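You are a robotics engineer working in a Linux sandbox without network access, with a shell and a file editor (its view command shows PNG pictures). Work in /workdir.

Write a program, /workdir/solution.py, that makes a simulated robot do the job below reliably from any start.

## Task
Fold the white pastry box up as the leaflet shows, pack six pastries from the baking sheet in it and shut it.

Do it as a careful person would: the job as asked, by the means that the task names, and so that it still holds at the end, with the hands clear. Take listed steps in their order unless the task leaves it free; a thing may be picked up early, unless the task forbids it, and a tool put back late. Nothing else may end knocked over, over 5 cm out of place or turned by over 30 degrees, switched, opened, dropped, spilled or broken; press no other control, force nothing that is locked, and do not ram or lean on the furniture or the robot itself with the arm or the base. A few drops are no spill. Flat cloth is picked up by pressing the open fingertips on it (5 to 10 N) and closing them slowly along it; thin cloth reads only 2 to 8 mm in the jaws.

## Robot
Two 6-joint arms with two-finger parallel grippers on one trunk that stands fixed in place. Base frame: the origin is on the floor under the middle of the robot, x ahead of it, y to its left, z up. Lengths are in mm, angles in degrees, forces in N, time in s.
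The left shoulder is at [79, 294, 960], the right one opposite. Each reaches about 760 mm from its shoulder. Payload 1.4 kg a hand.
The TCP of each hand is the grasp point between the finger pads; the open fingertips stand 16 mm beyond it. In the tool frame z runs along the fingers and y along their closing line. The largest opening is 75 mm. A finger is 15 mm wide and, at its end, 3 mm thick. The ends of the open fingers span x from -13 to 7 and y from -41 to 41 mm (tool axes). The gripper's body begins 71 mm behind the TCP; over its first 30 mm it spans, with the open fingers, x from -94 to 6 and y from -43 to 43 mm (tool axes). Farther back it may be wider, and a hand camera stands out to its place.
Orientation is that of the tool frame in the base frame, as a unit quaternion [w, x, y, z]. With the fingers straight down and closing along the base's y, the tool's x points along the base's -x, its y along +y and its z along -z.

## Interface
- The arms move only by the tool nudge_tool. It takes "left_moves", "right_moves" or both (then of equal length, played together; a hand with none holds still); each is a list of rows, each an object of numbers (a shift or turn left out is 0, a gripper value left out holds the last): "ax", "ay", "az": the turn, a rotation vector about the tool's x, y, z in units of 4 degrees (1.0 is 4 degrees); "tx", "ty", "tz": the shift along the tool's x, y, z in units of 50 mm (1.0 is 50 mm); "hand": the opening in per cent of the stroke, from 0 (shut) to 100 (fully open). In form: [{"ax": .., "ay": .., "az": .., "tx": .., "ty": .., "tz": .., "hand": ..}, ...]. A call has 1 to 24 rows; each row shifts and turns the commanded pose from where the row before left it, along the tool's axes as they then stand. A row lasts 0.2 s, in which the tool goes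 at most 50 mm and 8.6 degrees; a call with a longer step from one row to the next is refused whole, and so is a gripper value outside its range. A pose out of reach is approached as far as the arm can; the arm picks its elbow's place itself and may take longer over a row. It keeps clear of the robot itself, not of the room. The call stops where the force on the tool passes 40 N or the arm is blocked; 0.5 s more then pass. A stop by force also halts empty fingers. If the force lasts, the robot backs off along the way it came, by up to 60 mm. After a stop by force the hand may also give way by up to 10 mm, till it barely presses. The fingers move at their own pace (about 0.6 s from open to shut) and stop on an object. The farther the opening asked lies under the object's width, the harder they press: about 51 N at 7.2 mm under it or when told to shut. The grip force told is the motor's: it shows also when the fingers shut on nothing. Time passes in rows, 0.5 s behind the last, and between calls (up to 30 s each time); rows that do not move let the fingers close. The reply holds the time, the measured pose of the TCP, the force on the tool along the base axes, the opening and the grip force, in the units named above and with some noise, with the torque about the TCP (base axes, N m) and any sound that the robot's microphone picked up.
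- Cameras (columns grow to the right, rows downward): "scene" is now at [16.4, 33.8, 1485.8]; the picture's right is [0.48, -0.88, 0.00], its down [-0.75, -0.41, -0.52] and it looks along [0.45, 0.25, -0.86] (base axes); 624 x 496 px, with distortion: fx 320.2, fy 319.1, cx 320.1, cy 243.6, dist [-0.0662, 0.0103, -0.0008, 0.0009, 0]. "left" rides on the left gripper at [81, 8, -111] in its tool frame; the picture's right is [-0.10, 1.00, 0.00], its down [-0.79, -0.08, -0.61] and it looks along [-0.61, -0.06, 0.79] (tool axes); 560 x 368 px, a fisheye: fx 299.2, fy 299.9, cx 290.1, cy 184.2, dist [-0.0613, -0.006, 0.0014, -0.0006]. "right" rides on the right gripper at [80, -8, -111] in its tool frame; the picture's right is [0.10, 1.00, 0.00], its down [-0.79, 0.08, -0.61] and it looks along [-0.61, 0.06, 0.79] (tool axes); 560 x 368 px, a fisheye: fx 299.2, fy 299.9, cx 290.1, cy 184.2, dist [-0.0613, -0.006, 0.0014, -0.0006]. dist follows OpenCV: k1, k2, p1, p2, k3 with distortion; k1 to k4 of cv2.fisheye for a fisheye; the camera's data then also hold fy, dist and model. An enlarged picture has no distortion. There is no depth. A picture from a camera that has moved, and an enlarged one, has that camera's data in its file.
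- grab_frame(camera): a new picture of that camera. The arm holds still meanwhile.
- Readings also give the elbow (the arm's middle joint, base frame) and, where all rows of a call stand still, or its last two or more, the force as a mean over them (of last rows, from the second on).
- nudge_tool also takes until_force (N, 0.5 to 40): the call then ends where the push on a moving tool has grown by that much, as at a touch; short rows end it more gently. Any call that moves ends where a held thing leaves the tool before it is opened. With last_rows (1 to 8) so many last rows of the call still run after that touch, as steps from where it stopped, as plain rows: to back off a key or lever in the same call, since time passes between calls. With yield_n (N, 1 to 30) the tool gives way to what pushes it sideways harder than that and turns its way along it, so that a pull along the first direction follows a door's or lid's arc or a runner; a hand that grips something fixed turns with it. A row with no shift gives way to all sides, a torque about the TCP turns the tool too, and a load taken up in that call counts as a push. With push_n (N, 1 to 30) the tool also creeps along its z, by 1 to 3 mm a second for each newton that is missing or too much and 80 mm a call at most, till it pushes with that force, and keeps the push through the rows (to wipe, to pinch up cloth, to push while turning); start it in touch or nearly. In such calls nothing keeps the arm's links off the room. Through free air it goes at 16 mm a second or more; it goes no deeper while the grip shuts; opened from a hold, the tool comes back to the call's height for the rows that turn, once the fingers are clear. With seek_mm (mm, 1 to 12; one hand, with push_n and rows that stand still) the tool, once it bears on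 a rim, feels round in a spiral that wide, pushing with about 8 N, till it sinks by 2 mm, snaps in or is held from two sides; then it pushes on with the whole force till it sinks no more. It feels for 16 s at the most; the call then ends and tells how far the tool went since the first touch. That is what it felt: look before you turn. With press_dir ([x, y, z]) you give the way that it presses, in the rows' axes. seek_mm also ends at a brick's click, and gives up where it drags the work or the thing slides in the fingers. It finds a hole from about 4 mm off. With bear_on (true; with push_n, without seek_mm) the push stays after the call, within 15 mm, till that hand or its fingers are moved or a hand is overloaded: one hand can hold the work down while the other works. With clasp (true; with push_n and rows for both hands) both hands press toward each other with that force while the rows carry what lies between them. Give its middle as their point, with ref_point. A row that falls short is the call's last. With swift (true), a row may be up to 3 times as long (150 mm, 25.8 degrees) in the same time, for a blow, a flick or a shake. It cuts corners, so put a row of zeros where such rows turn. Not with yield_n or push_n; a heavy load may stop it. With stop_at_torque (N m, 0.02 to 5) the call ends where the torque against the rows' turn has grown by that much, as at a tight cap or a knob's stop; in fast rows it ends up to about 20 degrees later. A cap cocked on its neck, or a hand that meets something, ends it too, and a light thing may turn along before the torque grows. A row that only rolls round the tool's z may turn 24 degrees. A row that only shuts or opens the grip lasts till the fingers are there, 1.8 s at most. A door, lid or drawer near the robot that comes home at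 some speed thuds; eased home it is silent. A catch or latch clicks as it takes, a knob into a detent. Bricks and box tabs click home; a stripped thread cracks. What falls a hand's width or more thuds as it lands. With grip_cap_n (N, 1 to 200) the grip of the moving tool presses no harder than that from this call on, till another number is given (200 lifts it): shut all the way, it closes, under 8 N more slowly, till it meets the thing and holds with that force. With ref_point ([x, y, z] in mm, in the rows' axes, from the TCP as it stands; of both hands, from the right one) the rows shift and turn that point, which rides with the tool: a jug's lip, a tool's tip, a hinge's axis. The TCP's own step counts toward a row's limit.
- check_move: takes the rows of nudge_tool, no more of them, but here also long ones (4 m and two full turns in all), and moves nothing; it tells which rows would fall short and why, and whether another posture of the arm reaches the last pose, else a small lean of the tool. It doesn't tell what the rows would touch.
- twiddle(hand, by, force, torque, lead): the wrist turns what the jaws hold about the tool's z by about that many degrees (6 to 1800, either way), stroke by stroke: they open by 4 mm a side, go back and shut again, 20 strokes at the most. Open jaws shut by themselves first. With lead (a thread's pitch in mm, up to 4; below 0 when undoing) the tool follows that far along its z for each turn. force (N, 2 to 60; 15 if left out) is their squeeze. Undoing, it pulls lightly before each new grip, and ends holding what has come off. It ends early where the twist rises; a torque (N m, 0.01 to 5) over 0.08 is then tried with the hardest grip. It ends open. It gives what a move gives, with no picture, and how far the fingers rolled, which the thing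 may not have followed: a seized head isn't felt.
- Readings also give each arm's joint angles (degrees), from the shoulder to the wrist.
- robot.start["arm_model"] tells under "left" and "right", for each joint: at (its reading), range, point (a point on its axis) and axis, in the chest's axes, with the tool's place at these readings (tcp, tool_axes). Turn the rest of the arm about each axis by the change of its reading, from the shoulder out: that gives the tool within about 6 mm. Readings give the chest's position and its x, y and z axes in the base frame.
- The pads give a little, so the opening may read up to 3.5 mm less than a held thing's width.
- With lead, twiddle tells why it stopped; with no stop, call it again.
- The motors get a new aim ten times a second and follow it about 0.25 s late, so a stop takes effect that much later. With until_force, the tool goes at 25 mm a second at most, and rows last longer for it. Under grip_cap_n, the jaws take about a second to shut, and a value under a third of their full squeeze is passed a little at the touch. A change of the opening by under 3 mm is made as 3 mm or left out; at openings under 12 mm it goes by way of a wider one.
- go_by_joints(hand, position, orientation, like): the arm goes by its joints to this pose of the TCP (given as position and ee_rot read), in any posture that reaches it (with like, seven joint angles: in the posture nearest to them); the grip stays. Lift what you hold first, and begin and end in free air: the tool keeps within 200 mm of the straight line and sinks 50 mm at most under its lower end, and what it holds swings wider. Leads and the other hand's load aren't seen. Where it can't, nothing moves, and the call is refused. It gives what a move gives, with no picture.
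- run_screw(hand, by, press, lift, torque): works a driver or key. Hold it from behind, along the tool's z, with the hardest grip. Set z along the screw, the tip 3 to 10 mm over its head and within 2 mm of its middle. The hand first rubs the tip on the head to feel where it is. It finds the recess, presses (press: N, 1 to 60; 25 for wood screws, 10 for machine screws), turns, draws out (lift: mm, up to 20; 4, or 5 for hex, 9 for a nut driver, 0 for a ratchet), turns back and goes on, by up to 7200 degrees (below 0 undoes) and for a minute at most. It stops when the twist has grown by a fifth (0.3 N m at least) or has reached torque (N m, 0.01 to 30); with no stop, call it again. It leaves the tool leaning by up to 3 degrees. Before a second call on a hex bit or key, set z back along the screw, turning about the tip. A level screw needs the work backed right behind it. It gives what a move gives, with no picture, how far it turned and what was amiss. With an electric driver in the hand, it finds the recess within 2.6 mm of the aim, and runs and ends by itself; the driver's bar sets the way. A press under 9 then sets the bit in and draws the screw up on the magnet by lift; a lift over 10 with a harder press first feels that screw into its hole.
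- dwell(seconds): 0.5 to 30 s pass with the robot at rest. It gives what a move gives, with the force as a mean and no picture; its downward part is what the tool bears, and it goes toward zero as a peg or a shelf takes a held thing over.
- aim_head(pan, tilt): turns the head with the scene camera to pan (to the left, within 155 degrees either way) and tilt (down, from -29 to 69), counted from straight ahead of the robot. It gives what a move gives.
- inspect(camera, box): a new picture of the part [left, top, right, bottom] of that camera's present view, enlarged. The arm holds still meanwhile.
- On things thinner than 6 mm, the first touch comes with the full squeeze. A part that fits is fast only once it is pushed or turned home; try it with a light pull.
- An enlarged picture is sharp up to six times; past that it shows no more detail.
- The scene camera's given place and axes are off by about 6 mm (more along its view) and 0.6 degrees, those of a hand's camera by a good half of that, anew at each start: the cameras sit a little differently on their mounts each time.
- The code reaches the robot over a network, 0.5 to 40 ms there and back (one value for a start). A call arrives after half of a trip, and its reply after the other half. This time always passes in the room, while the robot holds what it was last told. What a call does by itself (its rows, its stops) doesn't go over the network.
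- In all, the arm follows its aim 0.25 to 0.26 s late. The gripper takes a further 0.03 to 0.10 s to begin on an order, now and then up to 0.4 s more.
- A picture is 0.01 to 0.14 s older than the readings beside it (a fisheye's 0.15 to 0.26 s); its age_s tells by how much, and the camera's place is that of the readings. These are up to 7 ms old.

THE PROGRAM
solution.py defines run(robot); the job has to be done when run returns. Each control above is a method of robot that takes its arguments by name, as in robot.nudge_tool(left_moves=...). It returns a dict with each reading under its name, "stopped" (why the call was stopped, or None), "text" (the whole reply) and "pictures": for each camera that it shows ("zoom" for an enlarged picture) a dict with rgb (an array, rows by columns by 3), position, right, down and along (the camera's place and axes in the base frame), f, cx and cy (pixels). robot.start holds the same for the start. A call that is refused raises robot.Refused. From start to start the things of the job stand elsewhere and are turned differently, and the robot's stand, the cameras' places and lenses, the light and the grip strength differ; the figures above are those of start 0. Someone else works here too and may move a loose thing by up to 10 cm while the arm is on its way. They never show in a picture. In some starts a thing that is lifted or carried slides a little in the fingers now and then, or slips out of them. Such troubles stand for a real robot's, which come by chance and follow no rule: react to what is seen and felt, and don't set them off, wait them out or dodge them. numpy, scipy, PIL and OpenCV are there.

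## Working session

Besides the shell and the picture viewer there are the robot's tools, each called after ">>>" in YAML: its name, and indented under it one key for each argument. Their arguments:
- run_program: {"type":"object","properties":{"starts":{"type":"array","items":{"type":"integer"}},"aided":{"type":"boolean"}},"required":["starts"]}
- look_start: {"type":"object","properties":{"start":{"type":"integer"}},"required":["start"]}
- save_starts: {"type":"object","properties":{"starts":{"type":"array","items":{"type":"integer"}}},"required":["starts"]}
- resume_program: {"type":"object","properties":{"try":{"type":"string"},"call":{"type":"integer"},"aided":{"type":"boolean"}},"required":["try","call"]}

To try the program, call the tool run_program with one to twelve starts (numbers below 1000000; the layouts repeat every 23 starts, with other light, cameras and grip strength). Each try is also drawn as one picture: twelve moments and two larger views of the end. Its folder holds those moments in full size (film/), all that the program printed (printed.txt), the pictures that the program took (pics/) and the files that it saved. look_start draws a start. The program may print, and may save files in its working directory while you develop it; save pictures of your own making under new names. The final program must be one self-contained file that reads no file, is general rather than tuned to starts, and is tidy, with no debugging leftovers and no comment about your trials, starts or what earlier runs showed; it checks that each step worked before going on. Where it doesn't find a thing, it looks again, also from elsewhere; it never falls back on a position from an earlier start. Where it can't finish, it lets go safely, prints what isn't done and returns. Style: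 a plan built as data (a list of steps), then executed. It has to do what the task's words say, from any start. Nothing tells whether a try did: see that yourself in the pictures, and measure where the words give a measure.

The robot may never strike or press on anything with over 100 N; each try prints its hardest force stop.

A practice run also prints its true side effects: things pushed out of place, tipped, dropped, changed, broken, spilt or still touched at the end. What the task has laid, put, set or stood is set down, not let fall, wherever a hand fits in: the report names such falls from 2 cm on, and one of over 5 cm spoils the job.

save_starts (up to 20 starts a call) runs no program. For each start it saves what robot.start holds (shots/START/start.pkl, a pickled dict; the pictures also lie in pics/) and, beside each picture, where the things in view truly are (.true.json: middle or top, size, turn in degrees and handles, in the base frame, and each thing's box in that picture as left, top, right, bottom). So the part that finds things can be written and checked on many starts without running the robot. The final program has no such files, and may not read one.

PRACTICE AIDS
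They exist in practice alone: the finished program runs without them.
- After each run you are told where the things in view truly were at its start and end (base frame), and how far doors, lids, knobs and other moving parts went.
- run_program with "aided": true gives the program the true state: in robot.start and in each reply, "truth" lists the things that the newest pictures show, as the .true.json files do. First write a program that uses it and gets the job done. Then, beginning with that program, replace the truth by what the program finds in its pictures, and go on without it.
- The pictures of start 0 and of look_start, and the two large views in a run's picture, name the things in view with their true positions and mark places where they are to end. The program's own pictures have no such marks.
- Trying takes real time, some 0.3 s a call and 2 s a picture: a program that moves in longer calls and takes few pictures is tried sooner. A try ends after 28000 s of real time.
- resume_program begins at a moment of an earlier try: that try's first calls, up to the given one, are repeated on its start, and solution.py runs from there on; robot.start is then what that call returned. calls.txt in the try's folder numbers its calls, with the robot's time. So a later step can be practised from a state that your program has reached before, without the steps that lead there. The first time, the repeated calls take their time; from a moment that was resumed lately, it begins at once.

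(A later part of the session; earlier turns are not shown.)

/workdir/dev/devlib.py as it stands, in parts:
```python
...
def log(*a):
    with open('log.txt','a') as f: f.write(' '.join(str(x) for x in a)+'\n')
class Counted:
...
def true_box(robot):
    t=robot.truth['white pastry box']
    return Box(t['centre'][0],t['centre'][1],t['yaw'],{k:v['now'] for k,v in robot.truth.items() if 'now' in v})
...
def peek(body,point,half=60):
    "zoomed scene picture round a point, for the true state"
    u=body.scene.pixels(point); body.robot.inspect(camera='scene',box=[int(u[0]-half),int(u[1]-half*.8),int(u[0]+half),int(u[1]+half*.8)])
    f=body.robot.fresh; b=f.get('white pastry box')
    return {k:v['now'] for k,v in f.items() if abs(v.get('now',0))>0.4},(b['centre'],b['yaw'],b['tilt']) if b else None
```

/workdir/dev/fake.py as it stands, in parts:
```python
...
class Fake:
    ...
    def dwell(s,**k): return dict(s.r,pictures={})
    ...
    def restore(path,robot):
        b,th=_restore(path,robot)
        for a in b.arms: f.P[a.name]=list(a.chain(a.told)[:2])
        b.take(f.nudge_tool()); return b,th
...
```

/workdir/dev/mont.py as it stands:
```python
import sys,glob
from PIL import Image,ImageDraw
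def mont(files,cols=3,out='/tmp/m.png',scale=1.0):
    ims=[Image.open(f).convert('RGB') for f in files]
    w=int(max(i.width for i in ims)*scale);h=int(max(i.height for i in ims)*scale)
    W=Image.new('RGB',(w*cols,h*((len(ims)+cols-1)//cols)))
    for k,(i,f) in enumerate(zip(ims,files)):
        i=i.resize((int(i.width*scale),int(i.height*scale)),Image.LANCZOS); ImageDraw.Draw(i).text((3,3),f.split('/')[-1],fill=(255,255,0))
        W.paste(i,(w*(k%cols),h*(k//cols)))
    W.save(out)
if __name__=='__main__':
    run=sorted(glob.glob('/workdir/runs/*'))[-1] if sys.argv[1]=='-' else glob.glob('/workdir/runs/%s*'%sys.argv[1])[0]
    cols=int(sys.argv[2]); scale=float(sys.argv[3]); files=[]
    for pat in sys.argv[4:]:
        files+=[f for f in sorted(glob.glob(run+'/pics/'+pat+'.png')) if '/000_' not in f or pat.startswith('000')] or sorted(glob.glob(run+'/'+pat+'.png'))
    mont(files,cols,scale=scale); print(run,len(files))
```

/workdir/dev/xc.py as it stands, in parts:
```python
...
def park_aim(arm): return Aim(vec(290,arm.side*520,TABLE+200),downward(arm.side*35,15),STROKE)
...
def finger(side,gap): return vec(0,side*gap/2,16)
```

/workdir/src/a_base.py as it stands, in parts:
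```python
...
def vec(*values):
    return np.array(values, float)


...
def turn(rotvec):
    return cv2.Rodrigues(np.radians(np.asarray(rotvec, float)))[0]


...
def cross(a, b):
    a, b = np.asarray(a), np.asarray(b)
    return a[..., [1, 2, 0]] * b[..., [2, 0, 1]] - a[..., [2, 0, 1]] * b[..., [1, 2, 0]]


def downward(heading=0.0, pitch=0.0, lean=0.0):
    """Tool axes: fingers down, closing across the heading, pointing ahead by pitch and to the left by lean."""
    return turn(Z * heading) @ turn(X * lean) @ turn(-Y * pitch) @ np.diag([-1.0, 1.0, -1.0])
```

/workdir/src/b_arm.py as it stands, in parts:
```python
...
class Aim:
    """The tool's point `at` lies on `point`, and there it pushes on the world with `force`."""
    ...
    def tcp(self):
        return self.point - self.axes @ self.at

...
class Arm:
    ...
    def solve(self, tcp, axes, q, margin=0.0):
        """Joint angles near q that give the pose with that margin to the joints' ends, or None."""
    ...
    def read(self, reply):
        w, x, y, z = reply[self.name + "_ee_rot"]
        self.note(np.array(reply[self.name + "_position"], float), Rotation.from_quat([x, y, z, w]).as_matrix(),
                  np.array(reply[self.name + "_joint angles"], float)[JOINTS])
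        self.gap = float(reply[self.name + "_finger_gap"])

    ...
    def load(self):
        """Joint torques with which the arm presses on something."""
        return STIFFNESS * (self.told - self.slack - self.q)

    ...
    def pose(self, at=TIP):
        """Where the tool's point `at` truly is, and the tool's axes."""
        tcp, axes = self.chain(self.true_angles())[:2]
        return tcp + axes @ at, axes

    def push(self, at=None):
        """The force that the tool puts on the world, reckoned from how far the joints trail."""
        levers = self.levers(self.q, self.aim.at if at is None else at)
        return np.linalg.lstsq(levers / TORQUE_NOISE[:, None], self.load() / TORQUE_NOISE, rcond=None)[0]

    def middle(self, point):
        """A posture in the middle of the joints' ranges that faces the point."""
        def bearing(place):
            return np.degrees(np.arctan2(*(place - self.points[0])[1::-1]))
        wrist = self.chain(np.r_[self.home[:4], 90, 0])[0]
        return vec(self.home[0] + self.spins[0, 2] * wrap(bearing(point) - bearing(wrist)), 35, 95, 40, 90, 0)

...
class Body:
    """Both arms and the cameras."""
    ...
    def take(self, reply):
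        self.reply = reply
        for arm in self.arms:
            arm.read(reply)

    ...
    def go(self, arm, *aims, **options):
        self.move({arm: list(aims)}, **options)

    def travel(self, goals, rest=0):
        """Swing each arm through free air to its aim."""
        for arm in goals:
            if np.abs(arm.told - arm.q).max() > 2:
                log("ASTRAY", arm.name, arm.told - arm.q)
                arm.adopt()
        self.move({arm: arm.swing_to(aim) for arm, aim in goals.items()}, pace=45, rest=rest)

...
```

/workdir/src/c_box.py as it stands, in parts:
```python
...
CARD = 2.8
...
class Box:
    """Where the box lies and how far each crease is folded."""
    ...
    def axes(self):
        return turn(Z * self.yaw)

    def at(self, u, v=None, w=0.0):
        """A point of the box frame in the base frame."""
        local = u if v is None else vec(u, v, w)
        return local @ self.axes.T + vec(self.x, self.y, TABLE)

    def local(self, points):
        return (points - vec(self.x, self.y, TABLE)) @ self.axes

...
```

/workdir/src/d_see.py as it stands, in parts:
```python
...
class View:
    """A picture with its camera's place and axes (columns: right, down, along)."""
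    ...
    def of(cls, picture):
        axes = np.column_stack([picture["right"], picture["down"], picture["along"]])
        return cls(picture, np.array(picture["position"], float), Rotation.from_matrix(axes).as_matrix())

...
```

>>> resume_program:
  try: "020_start20"
  call: 42
  aided: true

```text
start 20: the program crashed; ended at 165 s after 68 calls; force stops 0; side effects: bake box left side is still touched; picture: runs/027_start20/film.png
truly, at the start (base frame, mm): white pastry box middle [400.0, 192.0, 741.0], turned -70.0 degrees; pastry middle [473.0, -276.0, 753.0], turned -50.0 degrees; white pastry box inside top [402.0, 192.0, 743.0], turned -70.0 degrees; pastry middle [435.0, -173.0, 753.0], turned -81.0 degrees; pastry middle [539.0, -135.0, 753.0], turned -74.0 degrees; pastry middle [468.0, -102.0, 753.0], turned 19.0 degrees; pastry middle [402.0, -243.0, 753.0], turned 92.0 degrees; pastry middle [506.0, -205.0, 753.0], turned 41.0 degrees; white pastry box inner wall middle [261.0, 142.0, 741.0], turned to -0.0 degrees (shut 90.0, open 0.0); white pastry box wall top middle [284.0, 150.0, 741.0], turned to -0.0 degrees (shut 90.0, open 0.0); white pastry box front wall middle [307.0, 159.0, 741.0], turned to -0.0 degrees (shut 90.0, open 0.0); white pastry box right front ear middle [347.0, 42.0, 741.0], turned to 0.0 degrees (shut 90.0, open 0.0); white pastry box right side middle [441.0, 76.0, 741.0], turned to 0.0 degrees (shut 90.0, open 0.0); white pastry box left front ear middle [264.0, 274.0, 741.0], turned to -0.0 degrees (shut 90.0, open 0.0); white pastry box left side middle [359.0, 308.0, 741.0], turned to 0.0 degrees (shut 90.0, open 0.0); white pastry box back wall middle [493.0, 225.0, 741.0], turned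 to -0.0 degrees (shut 90.0, open 0.0)
truly, at the end (base frame, mm): white pastry box middle [424.0, 130.0, 742.0], turned -70.0 degrees; pastry middle [473.0, -276.0, 753.0], turned -50.0 degrees; white pastry box inside top [426.0, 130.0, 743.0], turned -70.0 degrees; pastry middle [435.0, -173.0, 753.0], turned -81.0 degrees; pastry middle [539.0, -135.0, 753.0], turned -74.0 degrees; pastry middle [468.0, -102.0, 753.0], turned 19.0 degrees; pastry middle [402.0, -243.0, 753.0], turned 92.0 degrees; pastry middle [506.0, -205.0, 753.0], turned 41.0 degrees; white pastry box left side middle [386.0, 234.0, 761.0], turned to 64.5 degrees (shut 90.0, open 0.0); white pastry box left back ear middle [478.0, 267.0, 761.0], turned to 0.0 degrees (shut 90.0, open 0.0); white pastry box left front ear middle [292.0, 200.0, 761.0], turned to 0.0 degrees (shut 90.0, open 0.0); white pastry box front wall middle [332.0, 96.0, 742.0], turned to 0.4 degrees (shut 90.0, open 0.0); white pastry box back wall middle [516.0, 163.0, 742.0], turned to 0.0 degrees (shut 90.0, open 0.0); white pastry box wall top middle [308.0, 88.0, 742.0], turned to 0.0 degrees (shut 90.0, open 0.0); white pastry box inner wall middle [285.0, 80.0, 742.0], turned to 0.0 degrees (shut 90.0, open 0.0); white pastry box left lid wing middle [568.0, 302.0, 742.0], turned to 0.0 degrees (shut 90.0, open 0.0)
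truly, parts that move: white pastry box inner wall turns from 90 (shut) to 0 (open) degrees: -0 at the start, -0 to -0 on the way, 0 at the end; white pastry box wall top turns from 90 (shut) to 0 (open) degrees: -0 at the start, -0 to -0 on the way, 0 at the end; white pastry box front wall turns from 90 (shut) to 0 (open) degrees: -0 at the start, -0 to 0.6 on the way, 0.4 at the end; white pastry box right front ear turns from 90 (shut) to 0 (open) degrees: 0 at the start, 0 to 0 on the way, 0 at the end; white pastry box right side turns from 90 (shut) to 0 (open) degrees: 0 at the start, 0 to 0 on the way, 0 at the end; white pastry box left front ear turns from 90 (shut) to 0 (open) degrees: -0 at the start, -0 to 0.1 on the way, 0 at the end; white pastry box left side turns from 90 (shut) to 0 (open) degrees: 0 at the start, 0 to 110 on the way, 64.5 at the end; white pastry box back wall turns from 90 (shut) to 0 (open) degrees: -0 at the start, -0.8 to -0 on the way, 0 at the end
Traceback (most recent call last):
  File "solution.py", line 743, in run
    pinch_test(body,body.left,-1,4,(70,90,110,111,130,130,148))
    ~~~~~~~~~~^^^^^^^^^^^^^^^^^^^^^^^^^^^^^^^^^^^^^^^^^^^^^^^^^
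  File "solution.py", line 735, in pinch_test
    body.go(L,B(th0,0,4,30),B(over,0,4,30),pace=20); rep(f'over {over}')
    ~~~~~~~^^^^^^^^^^^^^^^^^^^^^^^^^^^^^^^^^^^^^^^^
  File "solution.py", line 311, in go
    self.move({arm: list(aims)}, **options)
    ~~~~~~~~~^^^^^^^^^^^^^^^^^^^^^^^^^^^^^^
  File "solution.py", line 303, in move
    rows[arm] += arm.rows_to(aim, count)
                 ~~~~~~~~~~~^^^^^^^^^^^^
  File "solution.py", line 228, in rows_to
    raise Failed(f"the {self.name} hand cannot reach {between.point.round()}")
<run_path>.Failed: the left hand cannot reach [396. 219. 741.]
```

```bash
cd /workdir; cut -c1-200 runs/027_start20/log.txt; cd dev; python3 mont.py - 5 0.5 '*_zoom'
```

```text
TEST left side left
press gap 59.7 grip 0.1 base f [-93.9  -2.3   4. ] edge f [-153.5   -2.2    1.4] F [ -0.5  -0.4 -18.8] {}
grip gap 52.4 grip 15.8 base f [-94.   -2.7   3.9] edge f [-146.4   -2.5    1.6] F [ -0.7  -0.3 -19.6] {}
lift gap 35.7 grip 0.0 base f [-98.3  -2.4   5.8] edge f [-128.1   -2.6   25.4] F [ -0.5   0.1 -18.2] {'left side': 15.8} ([400.0, 192.0, 741.0], -70.0, 0)
away gap 59.7 grip 0.1 base f [-96.1   2.8  45.3] edge f [-145.8    3.2   78.5] F [ 0.6 -0.3 -0.7] {'left side': 15.8} ([400.0, 192.0, 742.0], -70.0, 0)
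press gap 70.3 grip 0.0 base f [-82.4  -0.9   3.8] edge f [-152.7   -1.     1.2] F [ -0.1  -0.5 -16.6] {}
grip gap 61.6 grip 9.5 base f [-83.5  -1.6   3.8] edge f [-145.1   -1.6    1.6] F [ -0.3  -0.5 -17.3] {}
lift gap 49.6 grip 3.1 base f [-86.4  -1.5   5.5] edge f [-128.9   -1.5   31. ] F [ -0.1  -0.  -16.6] {'left side': 61.4} ([401.0, 191.0, 741.0], -70.0, 0)
away gap 70.5 grip 0.0 base f [-82.4   2.5  44.8] edge f [-142.9    2.8   80.9] F [ 0.6 -0.3 -0.7] {'left side': 28.6} ([401.0, 191.0, 742.0], -70.0, 0)
pinch gap 2.7 grip 21.9 base f [-121.9   -2.5   20.3] edge f [-123.7   -2.6   18.3] F [-1.9 -0.3 -1.6] {'left side': 40.3} ([402.0, 190.0, 741.0], -70.0, 0)
over 70 gap 2.5 grip 20.6 base f [-112.5   -1.    27.5] edge f [-114.9   -1.    26.6] F [-0.3 -0.2 -2.9] {'left side': 68.2} ([402.0, 191.0, 742.0], -70.0, 0)
open gap 75.0 grip 0.1 base f [-74.9   0.5  45.4] edge f [-145.2    0.7   19.2] F [ 0.2  0.1 -1.5] {'left side': 32.4} ([410.0, 175.0, 742.0], -69.0, 0)
away gap 75.0 grip 0.0 base f [-89.6   0.6  81.3] edge f [-160.     0.6   55.3] F [ 0.1  0.1 -0.7] {'left side': 32.4} ([410.0, 175.0, 742.0], -69.0, 0)
pinch gap 2.5 grip 31.5 base f [-121.2   -2.8   18.9] edge f [-122.9   -2.8   17.1] F [-2.9 -0.3  0.3] {'left side': 42.1} ([411.0, 176.0, 741.0], -69.0, 0)
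over 90 gap 2.5 grip 31.9 base f [-101.9   -2.7   26.3] edge f [-104.4   -2.7   26.3] F [-0.3  0.3 -1.3] {'left side': 89.1, 'back wall': -0.6} ([410.0, 174.0, 742.0], -70.0, 0)
open gap 75.0 grip 0.0 base f [-62.9  -1.5  29.7] edge f [-137.9   -0.6   29.7] F [-0.1  0.4  0.7] {'left side': 44.4} ([418.0, 157.0, 742.0], -69.0, 0)
away gap 75.0 grip 0.1 base f [-62.2   0.7  72.7] edge f [-137.2    1.8   72.6] F [-0.   0.1 -0.9] {'left side': 44.4} ([418.0, 157.0, 742.0], -69.0, 0)
pinch gap 2.5 grip 24.6 base f [-119.7   -3.    20.8] edge f [-121.5   -3.    19.1] F [-2.2  0.   1.9] {'left side': 44.5} ([418.0, 156.0, 742.0], -69.0, 0)
over 110 gap 2.5 grip 25.2 base f [-91.5  -3.6  27.6] edge f [-93.9  -3.6  28.4] F [-0.1  0.4 -2.9] {'left side': 108.8, 'back wall': -0.8, 'front wall': 0.6} ([414.0, 154.0, 742.0], -71.0, 1)
open gap 75.0 grip 0.1 base f [-54.8  -0.5  17.6] edge f [-125.3    0.9   43.2] F [-0.2 -0.  -0.6] {'left side': 55.1, 'front wall': 0.5} ([422.0, 140.0, 742.0], -70.0, 0)
away gap 75.0 grip 0.1 base f [-41.5  -0.7  56.3] edge f [-112.1    0.1   81.6] F [-0.3  0.  -0.6] {'left side': 55.1, 'front wall': 0.5} ([422.0, 140.0, 742.0], -70.0, 0)
pinch gap 2.3 grip 31.9 base f [-118.8   -2.    24.3] edge f [-120.7   -2.    23. ] F [-0.4 -0.1  0.6] {'left side': 54.4, 'front wall': 0.5} ([422.0, 141.0, 741.0], -70.0, 0)
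over 111 gap 2.3 grip 32.2 base f [-91.3  -1.8  28.6] edge f [-93.4  -1.8  29.4] F [-0.2  0.3 -3.3] {'left side': 109.9, 'back wall': -0.6, 'front wall': 0.5} ([420.0, 138.0, 742.0], -71.0, 0)
open gap 74.7 grip 0.1 base f [-55.7   0.4  17.3] edge f [-125.4    0.5   44.1] F [-0.1  0.1 -0.7] {'left side': 64.7} ([424.0, 130.0, 742.0], -70.0, 0)
away gap 74.7 grip 0.0 base f [-41.2  -0.5  54.5] edge f [-111.    -0.3   81.1] F [-0.2 -0.  -0.4] {'left side': 64.7} ([424.0, 130.0, 742.0], -70.0, 0)
pinch gap 2.3 grip 24.3 base f [-113.3   -2.7   26.6] edge f [-115.3   -2.7   25.6] F [-0.8  0.   1.7] {'left side': 64.5} ([424.0, 130.0, 742.0], -70.0, 0)
/workdir/runs/027_start20 21
```

View /tmp/m.png

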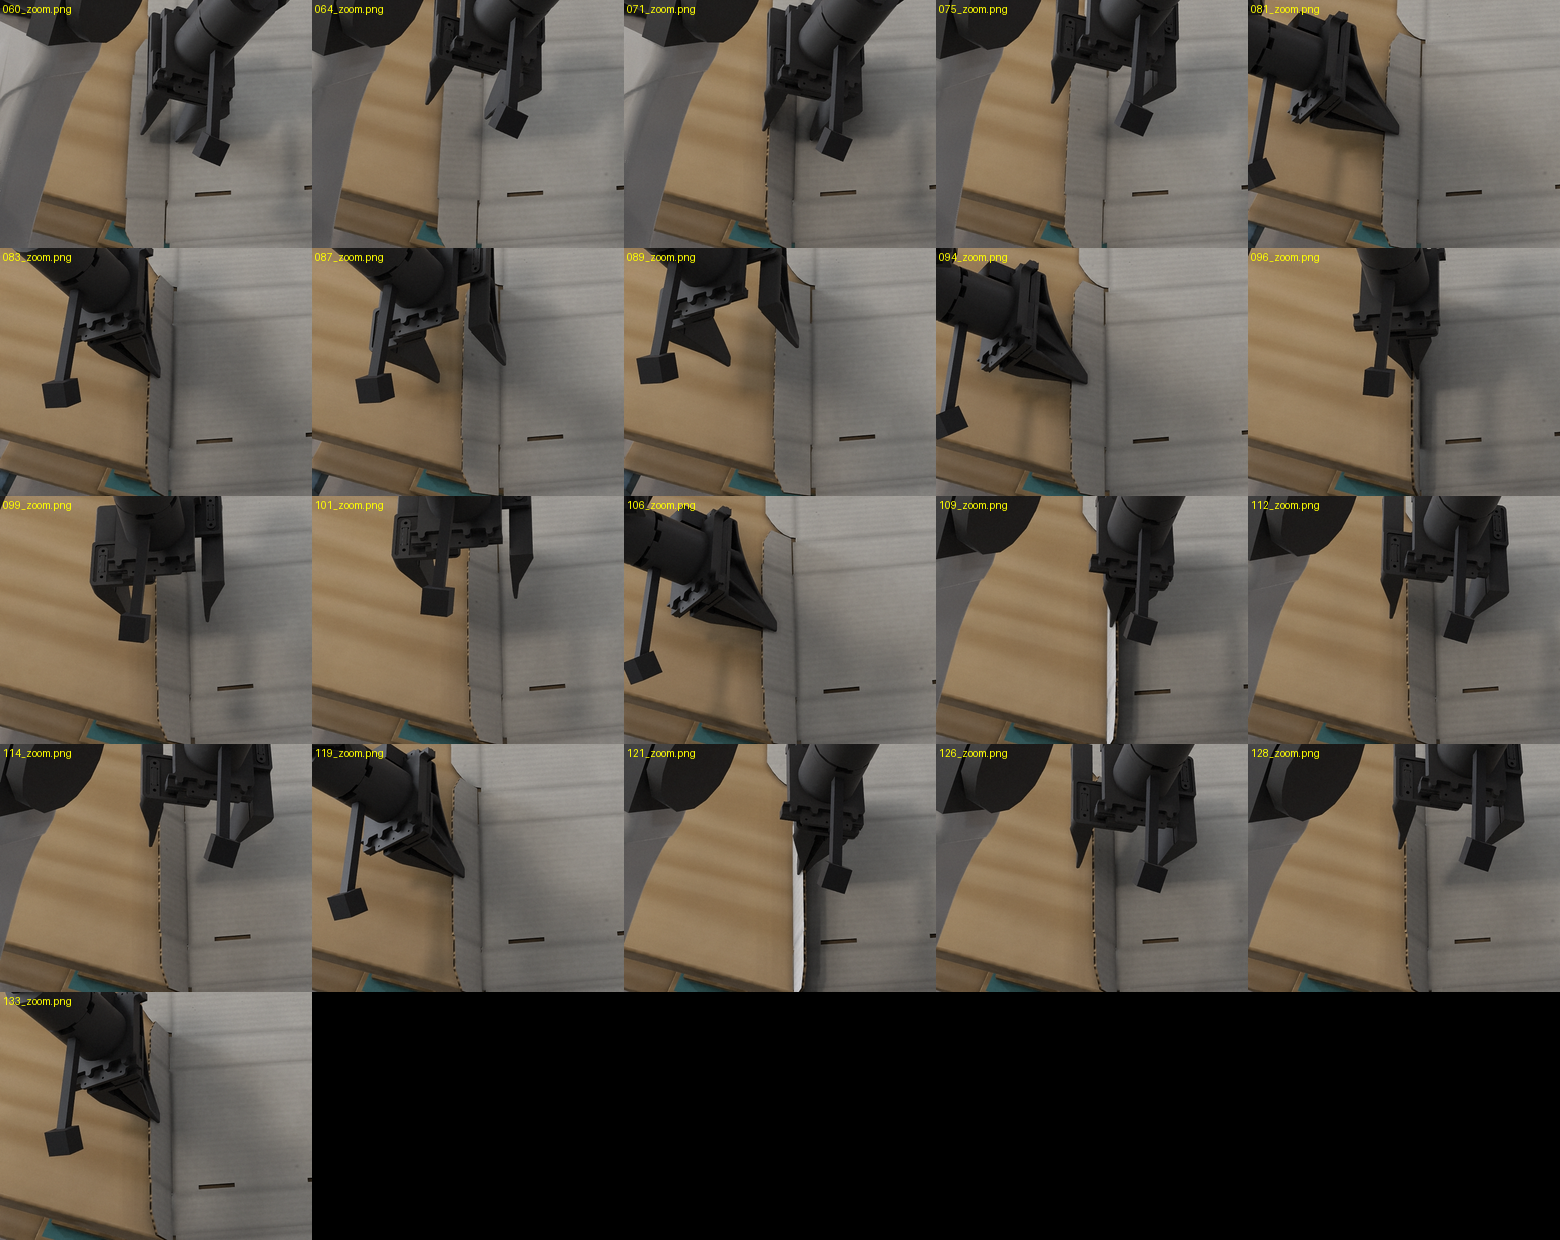

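```bash
cd /workdir; cat > dev/off.py <<'EOF'
"offline: the program's parts with an ideal robot"
import sys,os,glob
sys.path.insert(0,'/workdir/dev')
from fake import Fake
os.makedirs('/tmp/dry',exist_ok=True); os.chdir('/tmp/dry')
for f in sorted(glob.glob('/workdir/src/[a-z]_*.py'))+['/workdir/dev/devlib.py']: exec(compile(open(f).read(),f,'exec'))
def offline(n=20): return Body(Counted(Fake(n)))
EOF
cat > /tmp/t.py <<'EOF'
exec(open('/workdir/dev/off.py').read())
b=offline(); L=b.left
print(L.range.T); print(L.points); print(L.spins); print(L.home)
box=Box(428,124,-71)
for flip in(90,-90):
  for th in range(20,171,15):
    out=-box.axes@X; ax=cross(out,Z); H=box.at(-101.5,0,1.4)
    a=Aim(H,turn(ax*(th-90))@downward(box.yaw+flip),0,vec(0,0,46))
    r=[]
    for A in b.arms:
        q=A.solve(a.tcp(),a.axes,A.middle(a.point),-40); r.append(q)
    print(flip,th,*r)
EOF
python3 /tmp/t.py
```

```text
[[-148.  -88.    2.  -88.    2. -118.]
 [ 173.  118.  175.   88.  178.  118.]]
[[  60.1  300.   919.2]
 [  75.2  286.9  960.1]
 [ 114.7  252.5 1218.9]
 [ 302.8   88.9 1256.9]
 [ 332.6   63.1 1182.8]
 [ 302.9   89.1 1147.6]]
[[ 0.   0.  -1. ]
 [ 0.7  0.8  0. ]
 [ 0.7  0.8  0. ]
 [ 0.7  0.8  0. ]
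 [ 0.8 -0.7 -0. ]
 [-0.  -0.   1. ]]
[41.  11.4 83.7 85.  90.3 41. ]
90 20 [-21.5  54.2 113.8  18.9  20.1  -7.3] None
90 35 [-17.2  43.1 119.4  14.8  35.    3.2] None
90 50 [-10.8  35.4 120.1  17.7  50.5  10.7] None
90 65 [ -3.2  31.8 116.7  24.3  66.   17.4] None
90 80 [  4.8  32.9 109.5  33.5  80.9  24.2] None
90 95 [12.3 38.6 98.8 45.2 94.3 31.4] None
90 110 [ 18.5  48.4  84.3  59.8 105.7  39.3] None
90 125 [ 23.5  62.4  64.8  78.1 115.   48.2] None
90 140 [ 27.1  85.   29.9 105.7 122.1  58.2] None
90 155 None [38.7 85.9 38.2 20.  31.5 40.3]
90 170 None [ 37.1  91.   46.6 -18.   20.6  62. ]
-90 20 None None
-90 35 None None
-90 50 None None
-90 65 [   2.    18.4  139.3   12.8   66.8 -157. ] None
-90 80 [  11.9   19.7  131.1   24.    81.4 -148.7] None
-90 95 [  20.5   26.3  119.8   37.1   93.9 -140.4] None
-90 110 [  27.2   37.   105.7   52.   103.7 -132. ] [  54.1   73.6   34.9   59.7   73.7 -143.3]
-90 125 [  32.2   50.6   88.9   69.1  111.1 -123.4] [  49.6   62.8   63.2   34.4   60.4 -144.2]
-90 140 [  35.6   66.9   68.5   88.7  116.3 -114.5] [  45.5   61.3   77.2   13.6   46.7 -142.3]
-90 155 None [  42.3   65.2   85.   -10.5   33.6 -134.5]
-90 170 None [  40.4   75.7   86.4  -46.3   23.6 -113.9]
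```

```bash
cd /workdir; cat > dev/x1.py <<'EOF'
def gauge(body):
    t=true_box(body.robot); return Box(404.7+t.x-400,185.4+t.y-192,t.yaw-1,t.folds)
def lever_gap(th,phi,d,r=43.1):
    t,p=np.radians([th,phi])
    if th-phi<90: return r*np.cos(t-p)+d*np.cos(p)-1.4*np.sin(p)+1.4*np.sin(t-p)
    return (1.4+d*np.sin(t)+1.4*np.cos(t))/np.sin(t-p)
def side_test(body,L,sg,overs):
    box=gauge(body); name=('right' if sg>0 else 'left')+' side'; log('TEST',name,L.name)
    out=box.axes@X*sg; ax=cross(out,Z)
    R0=downward(box.yaw+90); s=np.sign(R0[:,1]@out)
    def rep(tag,look=True):
        r=peek(body,box.at(sg*110,0,10)) if look else ({},)
        log(tag,body.reply['time_s'],'gap',L.gap,'grip',body.reply[L.name+'_gripper_force'],'base f',box.local(L.pose(finger(-s,L.gap))[0]),'edge f',box.local(L.pose(finger(s,L.gap))[0]),'F',box.axes.T@L.push(),*r); return r[0].get(name,0)
    def A(phi,gap,geo,N,dz=0): return Aim(P+Z*dz,turn(ax*phi)@R0,gap,finger(-s,geo),-Z*N)
    th=0
    body.travel({L:Aim(box.at(sg*110,0,80),R0,60)})
    for k in range(4):
        box=gauge(body)
        ub,cap,N,top=(93,15,19,33) if th<5 else (76,12,17,33)
        P=box.at(sg*ub,0,CARD+1); g=101.5+43.1*np.cos(np.radians(th))-ub; go=min(75,g+8)
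        body.go(L,A(-4,go,go,0,8))
        body.go(L,A(-4,go,go,0),A(-4,go,go,N),pace=5)
        body.go(L,A(-3,g-15,g,N),rest=2,grip_cap_n=cap); rep('grip',False)
        body.go(L,A(top,g-15,g-(3 if th<5 else 10),N),pace=30); rep('lift')
        body.go(L,A(top,go,go,N*.6),A(top,go,go,0),pace=15,rest=1)
        body.go(L,A(top,go,go,0,40)); th=rep('away')
        body.go(L,A(-4,go,go,0,50))
        if th>25: break
    if th<25: return
    for over,hold in overs:
        box=gauge(body); top=32; N=17
        p0=np.clip(th-50,0,top); d=min(45,(68-43*np.cos(np.radians(th-p0)))/np.cos(np.radians(p0))); P=box.at(sg*(101.5-d),0,CARD+1)
        g=lever_gap(th,p0,d); ge=lever_gap(over,top,d); log(' d',d,'p0',p0,'g',g,'ge',ge)
        body.go(L,A(p0,75,75,0,50),A(p0,75,75,0,8))
        body.go(L,A(p0,75,75,0),A(p0,75,75,N),pace=6)
        gm=max(ge,lever_gap(min(over,top+75),top,d))
        body.go(L,A(p0,g-3,g,N),A(top,gm-3,gm,N),A(top,ge-1,ge,N),pace=12,rest=1,grip_cap_n=25); rep(f'over {over}')
        for h in range(hold//30): body.take(body.robot.dwell(seconds=30))
        if hold%30: body.take(body.robot.dwell(seconds=hold%30))
        if hold: rep('held')
        body.go(L,A(top,75,75,N*.7),A(top,75,75,0),pace=12)
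        body.go(L,A(p0,75,75,0,55)); th=rep('away')
    body.take(body.robot.dwell(seconds=30)); rep('later')
def run(robot):
    body,th=restore('/workdir/runs/020_start20/ck_cal.pkl',robot); body.scene=View.of(th['scene'])
    side_test(body,body.left,1,((115,0),(140,0),(160,0),(175,0)))
    side_test(body,body.left,-1,((110,0),(110,5),(110,15),(110,40),(110,120)))
    body.travel({body.left:park_aim(body.left)}); log(peek(body,gauge(body).at(0,30,0),90))
EOF
dev/mk xc.py x1.py
```

```text
built
```

>>> resume_program:
  try: "020_start20"
  call: 42
  aided: true

```text
start 20: the program crashed; ended at 124 s after 38 calls; force stops 1, the hardest at 40 N; side effects: bake box is still touched; picture: runs/028_start20/film.png
truly, at the start (base frame, mm): white pastry box middle [400.0, 192.0, 741.0], turned -70.0 degrees; pastry middle [473.0, -276.0, 753.0], turned -50.0 degrees; white pastry box inside top [402.0, 192.0, 743.0], turned -70.0 degrees; pastry middle [435.0, -173.0, 753.0], turned -81.0 degrees; pastry middle [539.0, -135.0, 753.0], turned -74.0 degrees; pastry middle [468.0, -102.0, 753.0], turned 19.0 degrees; pastry middle [402.0, -243.0, 753.0], turned 92.0 degrees; pastry middle [506.0, -205.0, 753.0], turned 41.0 degrees; white pastry box inner wall middle [261.0, 142.0, 741.0], turned to -0.0 degrees (shut 90.0, open 0.0); white pastry box wall top middle [284.0, 150.0, 741.0], turned to -0.0 degrees (shut 90.0, open 0.0); white pastry box front wall middle [307.0, 159.0, 741.0], turned to -0.0 degrees (shut 90.0, open 0.0); white pastry box right front ear middle [347.0, 42.0, 741.0], turned to 0.0 degrees (shut 90.0, open 0.0); white pastry box right side middle [441.0, 76.0, 741.0], turned to 0.0 degrees (shut 90.0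, open 0.0); white pastry box left front ear middle [264.0, 274.0, 741.0], turned to -0.0 degrees (shut 90.0, open 0.0); white pastry box left side middle [359.0, 308.0, 741.0], turned to 0.0 degrees (shut 90.0, open 0.0); white pastry box back wall middle [493.0, 225.0, 741.0], turned to -0.0 degrees (shut 90.0, open 0.0)
truly, at the end (base frame, mm): white pastry box middle [395.0, 252.0, 742.0], turned -73.0 degrees; pastry middle [473.0, -276.0, 753.0], turned -50.0 degrees; white pastry box inside top [396.0, 253.0, 743.0], turned -73.0 degrees; pastry middle [435.0, -173.0, 753.0], turned -81.0 degrees; pastry middle [539.0, -135.0, 753.0], turned -74.0 degrees; pastry middle [468.0, -102.0, 753.0], turned 19.0 degrees; pastry middle [402.0, -243.0, 753.0], turned 92.0 degrees; pastry middle [506.0, -205.0, 753.0], turned 41.0 degrees; white pastry box right side middle [430.0, 138.0, 753.0], turned to 32.9 degrees (shut 90.0, open 0.0); white pastry box right front ear middle [335.0, 108.0, 753.0], turned to 0.0 degrees (shut 90.0, open 0.0); white pastry box right back ear middle [523.0, 167.0, 753.0], turned to 0.0 degrees (shut 90.0, open 0.0); white pastry box front wall middle [301.0, 223.0, 742.0], turned to 0.1 degrees (shut 90.0, open 0.0); white pastry box back wall middle [488.0, 282.0, 742.0], turned to 0.1 degrees (shut 90.0, open 0.0); white pastry box wall top middle [277.0, 215.0, 742.0], turned to -0.0 degrees (shut 90.0, open 0.0); white pastry box inner wall middle [254.0, 208.0, 742.0], turned to -0.0 degrees (shut 90.0, open 0.0); white pastry box right lid wing middle [614.0, 202.0, 742.0], turned to 0.0 degrees (shut 90.0, open 0.0)
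truly, parts that move: white pastry box inner wall turns from 90 (shut) to 0 (open) degrees: -0 at the start, -0 to -0 on the way, -0 at the end; white pastry box wall top turns from 90 (shut) to 0 (open) degrees: -0 at the start, -0 to -0 on the way, -0 at the end; white pastry box front wall turns from 90 (shut) to 0 (open) degrees: -0 at the start, -0 to 0.2 on the way, 0.1 at the end; white pastry box right front ear turns from 90 (shut) to 0 (open) degrees: 0 at the start, 0 to 0 on the way, 0 at the end; white pastry box right side turns from 90 (shut) to 0 (open) degrees: 0 at the start, 0 to 62.5 on the way, 32.9 at the end; white pastry box left front ear turns from 90 (shut) to 0 (open) degrees: -0 at the start, -0 to -0 on the way, -0 at the end; white pastry box left side turns from 90 (shut) to 0 (open) degrees: 0 at the start, 0 to 0 on the way, 0 at the end; white pastry box back wall turns from 90 (shut) to 0 (open) degrees: -0 at the start, -0 to 0.1 on the way, 0.1 at the end
Traceback (most recent call last):
  File "solution.py", line 748, in run
    side_test(body,body.left,1,((115,0),(140,0),(160,0),(175,0)))
    ~~~~~~~~~^^^^^^^^^^^^^^^^^^^^^^^^^^^^^^^^^^^^^^^^^^^^^^^^^^^^
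  File "solution.py", line 743, in side_test
    body.go(L,A(top,75,75,N*.7),A(top,75,75,0),pace=12)
    ~~~~~~~^^^^^^^^^^^^^^^^^^^^^^^^^^^^^^^^^^^^^^^^^^^^
  File "solution.py", line 311, in go
    self.move({arm: list(aims)}, **options)
    ~~~~~~~~~^^^^^^^^^^^^^^^^^^^^^^^^^^^^^^
  File "solution.py", line 308, in move
    self.play({arm: part + [{"hand": part[-1]["hand"]}] * rest for arm, part in rows.items()}, **options)
    ~~~~~~~~~^^^^^^^^^^^^^^^^^^^^^^^^^^^^^^^^^^^^^^^^^^^^^^^^^^^^^^^^^^^^^^^^^^^^^^^^^^^^^^^^^^^^^^^^^^^^
  File "solution.py", line 291, in play
    raise Failed(f"a move was stopped: {self.reply['stopped']}")
<run_path>.Failed: a move was stopped: stopped in row 2 (left hand): the force on the tool passed its limit at 40 N (the readings are from after the stop); the commanded pose is now the measured one
```

```bash
cd /workdir; cut -c1-200 $(ls -d runs/* | tail -1)/log.txt
```

```text
TEST right side left
grip 79.2 gap 48.5 grip 14.1 base f [95.3  0.3  5.4] edge f [143.8   0.2   3.4] F [ -1.2  -0.  -19.2] {}
lift 80.9 gap 38.0 grip 0.0 base f [98.3  0.9  6.7] edge f [130.2   0.6  27.5] F [ -1.2  -0.3 -18.8] {'right side': 9.3} ([400.0, 191.0, 741.0], -70.0, 0)
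away 83.5 gap 59.3 grip 0.1 base f [95.3 -0.6 46.3] edge f [144.8  -0.6  79. ] F [ 0.1  0.3 -0.7] {'right side': 9.3} ([400.0, 191.0, 742.0], -70.0, 0)
grip 90.4 gap 64.2 grip 8.2 base f [79.  -1.8  4.9] edge f [143.1  -2.    2.4] F [ -1.1   0.5 -17.4] {}
lift 92.2 gap 54.0 grip 0.1 base f [80.4 -0.7  6.3] edge f [125.4  -1.   36.1] F [ -1.4  -0.2 -16.8] {'right side': 61.7} ([401.0, 190.0, 741.0], -70.0, 0)
away 94.8 gap 74.9 grip 0.0 base f [79.7 -0.7 45.7] edge f [142.1  -1.   87.1] F [-0.3  0.4 -0.3] {'right side': 27.4} ([401.0, 191.0, 742.0], -70.0, 0)
 d 29.823938439134743 p0 0.0 g 68.73306123721103 ge 31.192380556327887
over 115 103.0 gap 36.1 grip 15.4 base f [83.7  2.5  8.1] edge f [113.4   1.5  28.7] F [ -3.5   0.1 -15.6] {'right side': 55.8} ([399.0, 209.0, 741.0], -71.0, 0)
away 106.4 gap 75.0 grip 0.1 base f [71.1 -1.4 59.5] edge f [146.1  -1.5  59.5] F [-0.   0.1 -0.2] {'right side': 28.3} ([399.0, 211.0, 742.0], -71.0, 0)
 d 30.139473799106035 p0 0.0 g 68.75177122801689 ge 20.71466601891919
over 140 112.6 gap 35.7 grip 9.2 base f [82.5  3.   7.1] edge f [111.5   2.4  27.9] F [ -4.2   0.2 -16. ] {'right side': 62.1} ([397.0, 229.0, 741.0], -71.0, 0)
away 116.2 gap 74.9 grip 0.0 base f [70.8 -1.3 58.3] edge f [145.7   0.1  58.4] F [-0.1 -0.2  0.5] {'right side': 32.5} ([396.0, 231.0, 742.0], -72.0, 0)
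 d 31.734167830045912 p0 0.0 g 68.83655859626684 ge 13.880717884101163
over 160 122.5 gap 35.3 grip 15.8 base f [81.3  4.4  7.2] edge f [110.    4.   27.6] F [ -4.8   0.1 -14.9] {'right side': 62.5} ([395.0, 251.0, 741.0], -73.0, 0)
```

```bash
cd /workdir; cat > dev/x1.py <<'EOF'
def gauge(body):
    t=true_box(body.robot); return Box(404.7+t.x-400,185.4+t.y-192,t.yaw-1,t.folds)
def pinch_test(body,L,sg,overs,home):
    box=gauge(body); name=('right' if sg>0 else 'left')+' side'; log('TEST',name,L.name)
    out=box.axes@X*sg; ax=cross(out,Z)
    R0=downward(box.yaw+90); s=np.sign(R0[:,1]@out)
    def rep(tag,look=True):
        r=peek(body,gauge(body).at(sg*110,0,10)) if look else ({},)
        log(tag,body.reply['time_s'],'gap',L.gap,'grip',body.reply[L.name+'_gripper_force'],'load',L.load()*10,*r); return r[0].get(name,0)
    th=0
    body.travel({L:Aim(box.at(sg*110,0,80),R0,60)})
    for k in range(4):
        box=gauge(body)
        ub,cap,N,top=(93,15,19,33) if th<5 else (80,12,17,30)
        P=box.at(sg*ub,0,CARD+1); g=101.5+43.1*np.cos(np.radians(th))-ub; go=min(75,g+8)
        def A(phi,gap,geo,N,dz=0,du=0): return Aim(P+Z*dz+out*du,turn(ax*phi)@R0,gap,finger(-s,geo),-Z*N)
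        body.go(L,A(-4,go,go,0,8))
        body.go(L,A(-4,go,go,0),A(-4,go,go,N),pace=5)
        body.go(L,A(-3,g-15,g,N),rest=2,grip_cap_n=cap)
        body.go(L,A(top,g-15,g-(3 if th<5 else 10),N),pace=30); rep('lift')
        body.go(L,A(top,go,go,N*.6),A(top,go,go,0),pace=15,rest=1)
        body.go(L,A(top,go,go,0,40)); th=rep('away')
        body.go(L,A(-4,go,go,0,50))
        if th>22: break
    if th<12: return
    def B(H,th,gap,N=0,r=20): return Aim(H,turn(ax*(th-90))@R0,gap,vec(0,0,16+r),-Z*N)
    H2=replace(box,x=home[0],y=home[1]).at(sg*101.5,0,1.4)
    for over,hold in overs:
        box=gauge(body); H=box.at(sg*101.5,0,1.4)
        th0=max(th,45); E=H+turn(ax*th)@out*43; R=turn(ax*(th0-90))@R0
        body.go(L,Aim(E+Z*20,R,26,vec(0,0,50)))
        body.go(L,Aim(E,R,26,vec(0,0,30)),Aim(E,R,26,vec(0,0,3)),pace=20)
        body.go(L,Aim(E,R,0,vec(0,0,3)),rest=4,grip_cap_n=25); rep('pinch')
        body.go(L,B(H,th0,0,3,30),B(H2,th0,0,3,30),B(H2,over,0,4,30),pace=20); rep(f'over {over}')
        for h in range(hold//30): body.take(body.robot.dwell(seconds=30))
        if hold%30: body.take(body.robot.dwell(seconds=hold%30))
        if hold: rep(f'held {hold}')
        back=max(th+15,over-30)
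        body.go(L,B(H2,back,0,2,30),B(H2,back,0,0,30),pace=20)
        body.go(L,B(H2,back,60,0,30),rest=3)
        body.go(L,B(H2,back,60,0,70)); th=rep('away')
    body.take(body.robot.dwell(seconds=30)); rep('later')
def run(robot):
    body,th=restore('/workdir/runs/020_start20/ck_cal.pkl',robot); body.scene=View.of(th['scene'])
    pinch_test(body,body.left,-1,((110,0),(110,0),(110,5),(110,15),(110,40),(110,120),(130,0),(130,30),(145,0),(145,30)),(385,260))
    body.travel({body.left:park_aim(body.left)}); log(peek(body,gauge(body).at(0,30,0),90))
EOF
dev/mk xc.py x1.py
```

```text
built
```

>>> resume_program:
  try: "020_start20"
  call: 42
  aided: true

```text
start 20: the program crashed; ended at 92 s after 14 calls; force stops 1, the hardest at 40 N; side effects: none; picture: runs/029_start20/film.png
truly, at the start (base frame, mm): white pastry box middle [400.0, 192.0, 741.0], turned -70.0 degrees; pastry middle [473.0, -276.0, 753.0], turned -50.0 degrees; white pastry box inside top [402.0, 192.0, 743.0], turned -70.0 degrees; pastry middle [435.0, -173.0, 753.0], turned -81.0 degrees; pastry middle [539.0, -135.0, 753.0], turned -74.0 degrees; pastry middle [468.0, -102.0, 753.0], turned 19.0 degrees; pastry middle [402.0, -243.0, 753.0], turned 92.0 degrees; pastry middle [506.0, -205.0, 753.0], turned 41.0 degrees; white pastry box inner wall middle [261.0, 142.0, 741.0], turned to -0.0 degrees (shut 90.0, open 0.0); white pastry box wall top middle [284.0, 150.0, 741.0], turned to -0.0 degrees (shut 90.0, open 0.0); white pastry box front wall middle [307.0, 159.0, 741.0], turned to -0.0 degrees (shut 90.0, open 0.0); white pastry box right front ear middle [347.0, 42.0, 741.0], turned to 0.0 degrees (shut 90.0, open 0.0); white pastry box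 right side middle [441.0, 76.0, 741.0], turned to 0.0 degrees (shut 90.0, open 0.0); white pastry box left front ear middle [264.0, 274.0, 741.0], turned to -0.0 degrees (shut 90.0, open 0.0); white pastry box left side middle [359.0, 308.0, 741.0], turned to 0.0 degrees (shut 90.0, open 0.0); white pastry box back wall middle [493.0, 225.0, 741.0], turned to -0.0 degrees (shut 90.0, open 0.0)
truly, at the end (base frame, mm): white pastry box middle [402.0, 189.0, 742.0], turned -70.0 degrees; pastry middle [473.0, -276.0, 753.0], turned -50.0 degrees; white pastry box inside top [404.0, 190.0, 743.0], turned -70.0 degrees; pastry middle [435.0, -173.0, 753.0], turned -81.0 degrees; pastry middle [539.0, -135.0, 753.0], turned -74.0 degrees; pastry middle [468.0, -102.0, 753.0], turned 19.0 degrees; pastry middle [402.0, -243.0, 753.0], turned 92.0 degrees; pastry middle [506.0, -205.0, 753.0], turned 41.0 degrees; white pastry box left side middle [361.0, 303.0, 752.0], turned to 28.6 degrees (shut 90.0, open 0.0); white pastry box left front ear middle [267.0, 268.0, 752.0], turned to 0.0 degrees (shut 90.0, open 0.0); white pastry box left back ear middle [453.0, 336.0, 752.0], turned to 0.0 degrees (shut 90.0, open 0.0); white pastry box front wall middle [310.0, 156.0, 742.0], turned to 0.1 degrees (shut 90.0, open 0.0); white pastry box back wall middle [494.0, 223.0, 742.0], turned to -0.0 degrees (shut 90.0, open 0.0); white pastry box wall top middle [286.0, 147.0, 742.0], turned to -0.0 degrees (shut 90.0, open 0.0); white pastry box inner wall middle [263.0, 139.0, 742.0], turned to -0.0 degrees (shut 90.0, open 0.0); white pastry box left lid wing middle [546.0, 362.0, 742.0], turned to 0.0 degrees (shut 90.0, open 0.0)
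truly, parts that move: white pastry box inner wall turns from 90 (shut) to 0 (open) degrees: -0 at the start, -0 to -0 on the way, -0 at the end; white pastry box wall top turns from 90 (shut) to 0 (open) degrees: -0 at the start, -0 to -0 on the way, -0 at the end; white pastry box front wall turns from 90 (shut) to 0 (open) degrees: -0 at the start, -0 to 0.1 on the way, 0.1 at the end; white pastry box right front ear turns from 90 (shut) to 0 (open) degrees: 0 at the start, 0 to 0 on the way, 0 at the end; white pastry box right side turns from 90 (shut) to 0 (open) degrees: 0 at the start, 0 to 0 on the way, 0 at the end; white pastry box left front ear turns from 90 (shut) to 0 (open) degrees: -0 at the start, -0 to -0 on the way, 0 at the end; white pastry box left side turns from 90 (shut) to 0 (open) degrees: 0 at the start, 0 to 28.6 on the way, 28.6 at the end; white pastry box back wall turns from 90 (shut) to 0 (open) degrees: -0 at the start, -0 to -0 on the way, -0 at the end
Traceback (most recent call last):
  File "solution.py", line 747, in run
    pinch_test(body,body.left,-1,((110,0),(110,0),(110,5),(110,15),(110,40),(110,120),(130,0),(130,30),(145,0),(145,30)),(385,260))
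    ~~~~~~~~~~^^^^^^^^^^^^^^^^^^^^^^^^^^^^^^^^^^^^^^^^^^^^^^^^^^^^^^^^^^^^^^^^^^^^^^^^^^^^^^^^^^^^^^^^^^^^^^^^^^^^^^^^^^^^^^^^^^^^^
  File "solution.py", line 722, in pinch_test
    body.go(L,A(top,g-15,g-(3 if th<5 else 10),N),pace=30); rep('lift')
    ~~~~~~~^^^^^^^^^^^^^^^^^^^^^^^^^^^^^^^^^^^^^^^^^^^^^^^
  File "solution.py", line 311, in go
    self.move({arm: list(aims)}, **options)
    ~~~~~~~~~^^^^^^^^^^^^^^^^^^^^^^^^^^^^^^
  File "solution.py", line 308, in move
    self.play({arm: part + [{"hand": part[-1]["hand"]}] * rest for arm, part in rows.items()}, **options)
    ~~~~~~~~~^^^^^^^^^^^^^^^^^^^^^^^^^^^^^^^^^^^^^^^^^^^^^^^^^^^^^^^^^^^^^^^^^^^^^^^^^^^^^^^^^^^^^^^^^^^^
  File "solution.py", line 291, in play
    raise Failed(f"a move was stopped: {self.reply['stopped']}")
<run_path>.Failed: a move was stopped: stopped in row 5 (left hand): the force on the tool passed its limit at 40 N (the readings are from after the stop); the commanded pose is now the measured one
```

```bash
cd /workdir; cut -c1-200 $(ls -d runs/* | tail -1)/log.txt
```

```text
TEST left side left
lift 80.2 gap 36.1 grip 0.0 load [  0.6  48.4  23.9 -20.7  -7.    3.9] {'left side': 16.1} ([400.0, 192.0, 741.0], -70.0, 0)
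away 82.8 gap 59.3 grip 0.1 load [ 4.1  0.3  4.1 -0.3 -1.1  1.1] {'left side': 16.1} ([400.0, 192.0, 742.0], -70.0, 0)
```

```bash
cd /workdir; python3 - <<'EOF'
s=open('dev/x1.py').read()
s=s.replace("(80,12,17,30)","(80,10,14,30)")
s=s.replace("""        body.go(L,A(top,g-15,g-(3 if th<5 else 10),N),pace=30); rep('lift')
        body.go(L,A(top,go,go,N*.6),A(top,go,go,0),pace=15,rest=1)
""","""        try:
            body.go(L,A(top,g-15,g-(3 if th<5 else 10),N),pace=30 if th<5 else 10); rep('lift')
            body.go(L,A(top,go,go,N*.6),A(top,go,go,0),pace=15,rest=1)
        except Failed as e: log(e)
""")
open('dev/x1.py','w').write(s)
EOF
dev/mk xc.py x1.py
```

```text
built
```

>>> resume_program:
  try: "020_start20"
  call: 42
  aided: true

```text
start 20: the program ran to its end; ended at 514 s after 148 calls; force stops 0; side effects: none; picture: runs/030_start20/film.png
truly, at the start (base frame, mm): white pastry box middle [400.0, 192.0, 741.0], turned -70.0 degrees; pastry middle [473.0, -276.0, 753.0], turned -50.0 degrees; white pastry box inside top [402.0, 192.0, 743.0], turned -70.0 degrees; pastry middle [435.0, -173.0, 753.0], turned -81.0 degrees; pastry middle [539.0, -135.0, 753.0], turned -74.0 degrees; pastry middle [468.0, -102.0, 753.0], turned 19.0 degrees; pastry middle [402.0, -243.0, 753.0], turned 92.0 degrees; pastry middle [506.0, -205.0, 753.0], turned 41.0 degrees; white pastry box inner wall middle [261.0, 142.0, 741.0], turned to -0.0 degrees (shut 90.0, open 0.0); white pastry box wall top middle [284.0, 150.0, 741.0], turned to -0.0 degrees (shut 90.0, open 0.0); white pastry box front wall middle [307.0, 159.0, 741.0], turned to -0.0 degrees (shut 90.0, open 0.0); white pastry box right front ear middle [347.0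, 42.0, 741.0], turned to 0.0 degrees (shut 90.0, open 0.0); white pastry box right side middle [441.0, 76.0, 741.0], turned to 0.0 degrees (shut 90.0, open 0.0); white pastry box left front ear middle [264.0, 274.0, 741.0], turned to -0.0 degrees (shut 90.0, open 0.0); white pastry box left side middle [359.0, 308.0, 741.0], turned to 0.0 degrees (shut 90.0, open 0.0); white pastry box back wall middle [493.0, 225.0, 741.0], turned to -0.0 degrees (shut 90.0, open 0.0)
truly, at the end (base frame, mm): white pastry box middle [379.0, 264.0, 742.0], turned -71.0 degrees; pastry middle [473.0, -276.0, 753.0], turned -50.0 degrees; white pastry box inside top [380.0, 264.0, 743.0], turned -71.0 degrees; pastry middle [435.0, -173.0, 753.0], turned -81.0 degrees; pastry middle [539.0, -135.0, 753.0], turned -74.0 degrees; pastry middle [468.0, -102.0, 753.0], turned 19.0 degrees; pastry middle [402.0, -243.0, 753.0], turned 92.0 degrees; pastry middle [506.0, -205.0, 753.0], turned 41.0 degrees; white pastry box left side middle [345.0, 361.0, 763.0], turned to 85.0 degrees (shut 90.0, open 0.0); white pastry box left front ear middle [250.0, 329.0, 763.0], turned to -0.9 degrees (shut 90.0, open 0.0); white pastry box left back ear middle [437.0, 393.0, 763.0], turned to -1.0 degrees (shut 90.0, open 0.0); white pastry box left lid wing middle [525.0, 434.0, 742.0], turned to 0.0 degrees (shut 90.0, open 0.0); white pastry box front wall middle [286.0, 232.0, 742.0], turned to 0.1 degrees (shut 90.0, open 0.0); white pastry box back wall middle [472.0, 296.0, 742.0], turned to 0.0 degrees (shut 90.0, open 0.0); white pastry box wall top middle [262.0, 224.0, 742.0], turned to 0.0 degrees (shut 90.0, open 0.0); white pastry box inner wall middle [239.0, 216.0, 742.0], turned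 to -0.0 degrees (shut 90.0, open 0.0)
truly, parts that move: white pastry box inner wall turns from 90 (shut) to 0 (open) degrees: -0 at the start, -0 to -0 on the way, -0 at the end; white pastry box wall top turns from 90 (shut) to 0 (open) degrees: -0 at the start, -0 to -0 on the way, 0 at the end; white pastry box front wall turns from 90 (shut) to 0 (open) degrees: -0 at the start, -0 to 0.4 on the way, 0.1 at the end; white pastry box right front ear turns from 90 (shut) to 0 (open) degrees: 0 at the start, 0 to 0 on the way, 0 at the end; white pastry box right side turns from 90 (shut) to 0 (open) degrees: 0 at the start, 0 to 0.1 on the way, 0.1 at the end; white pastry box left front ear turns from 90 (shut) to 0 (open) degrees: -0 at the start, -13.1 to -0 on the way, -0.9 at the end; white pastry box left side turns from 90 (shut) to 0 (open) degrees: 0 at the start, 0 to 142.3 on the way, 85 at the end; white pastry box back wall turns from 90 (shut) to 0 (open) degrees: -0 at the start, -0.4 to 0.2 on the way, 0 at the end
```

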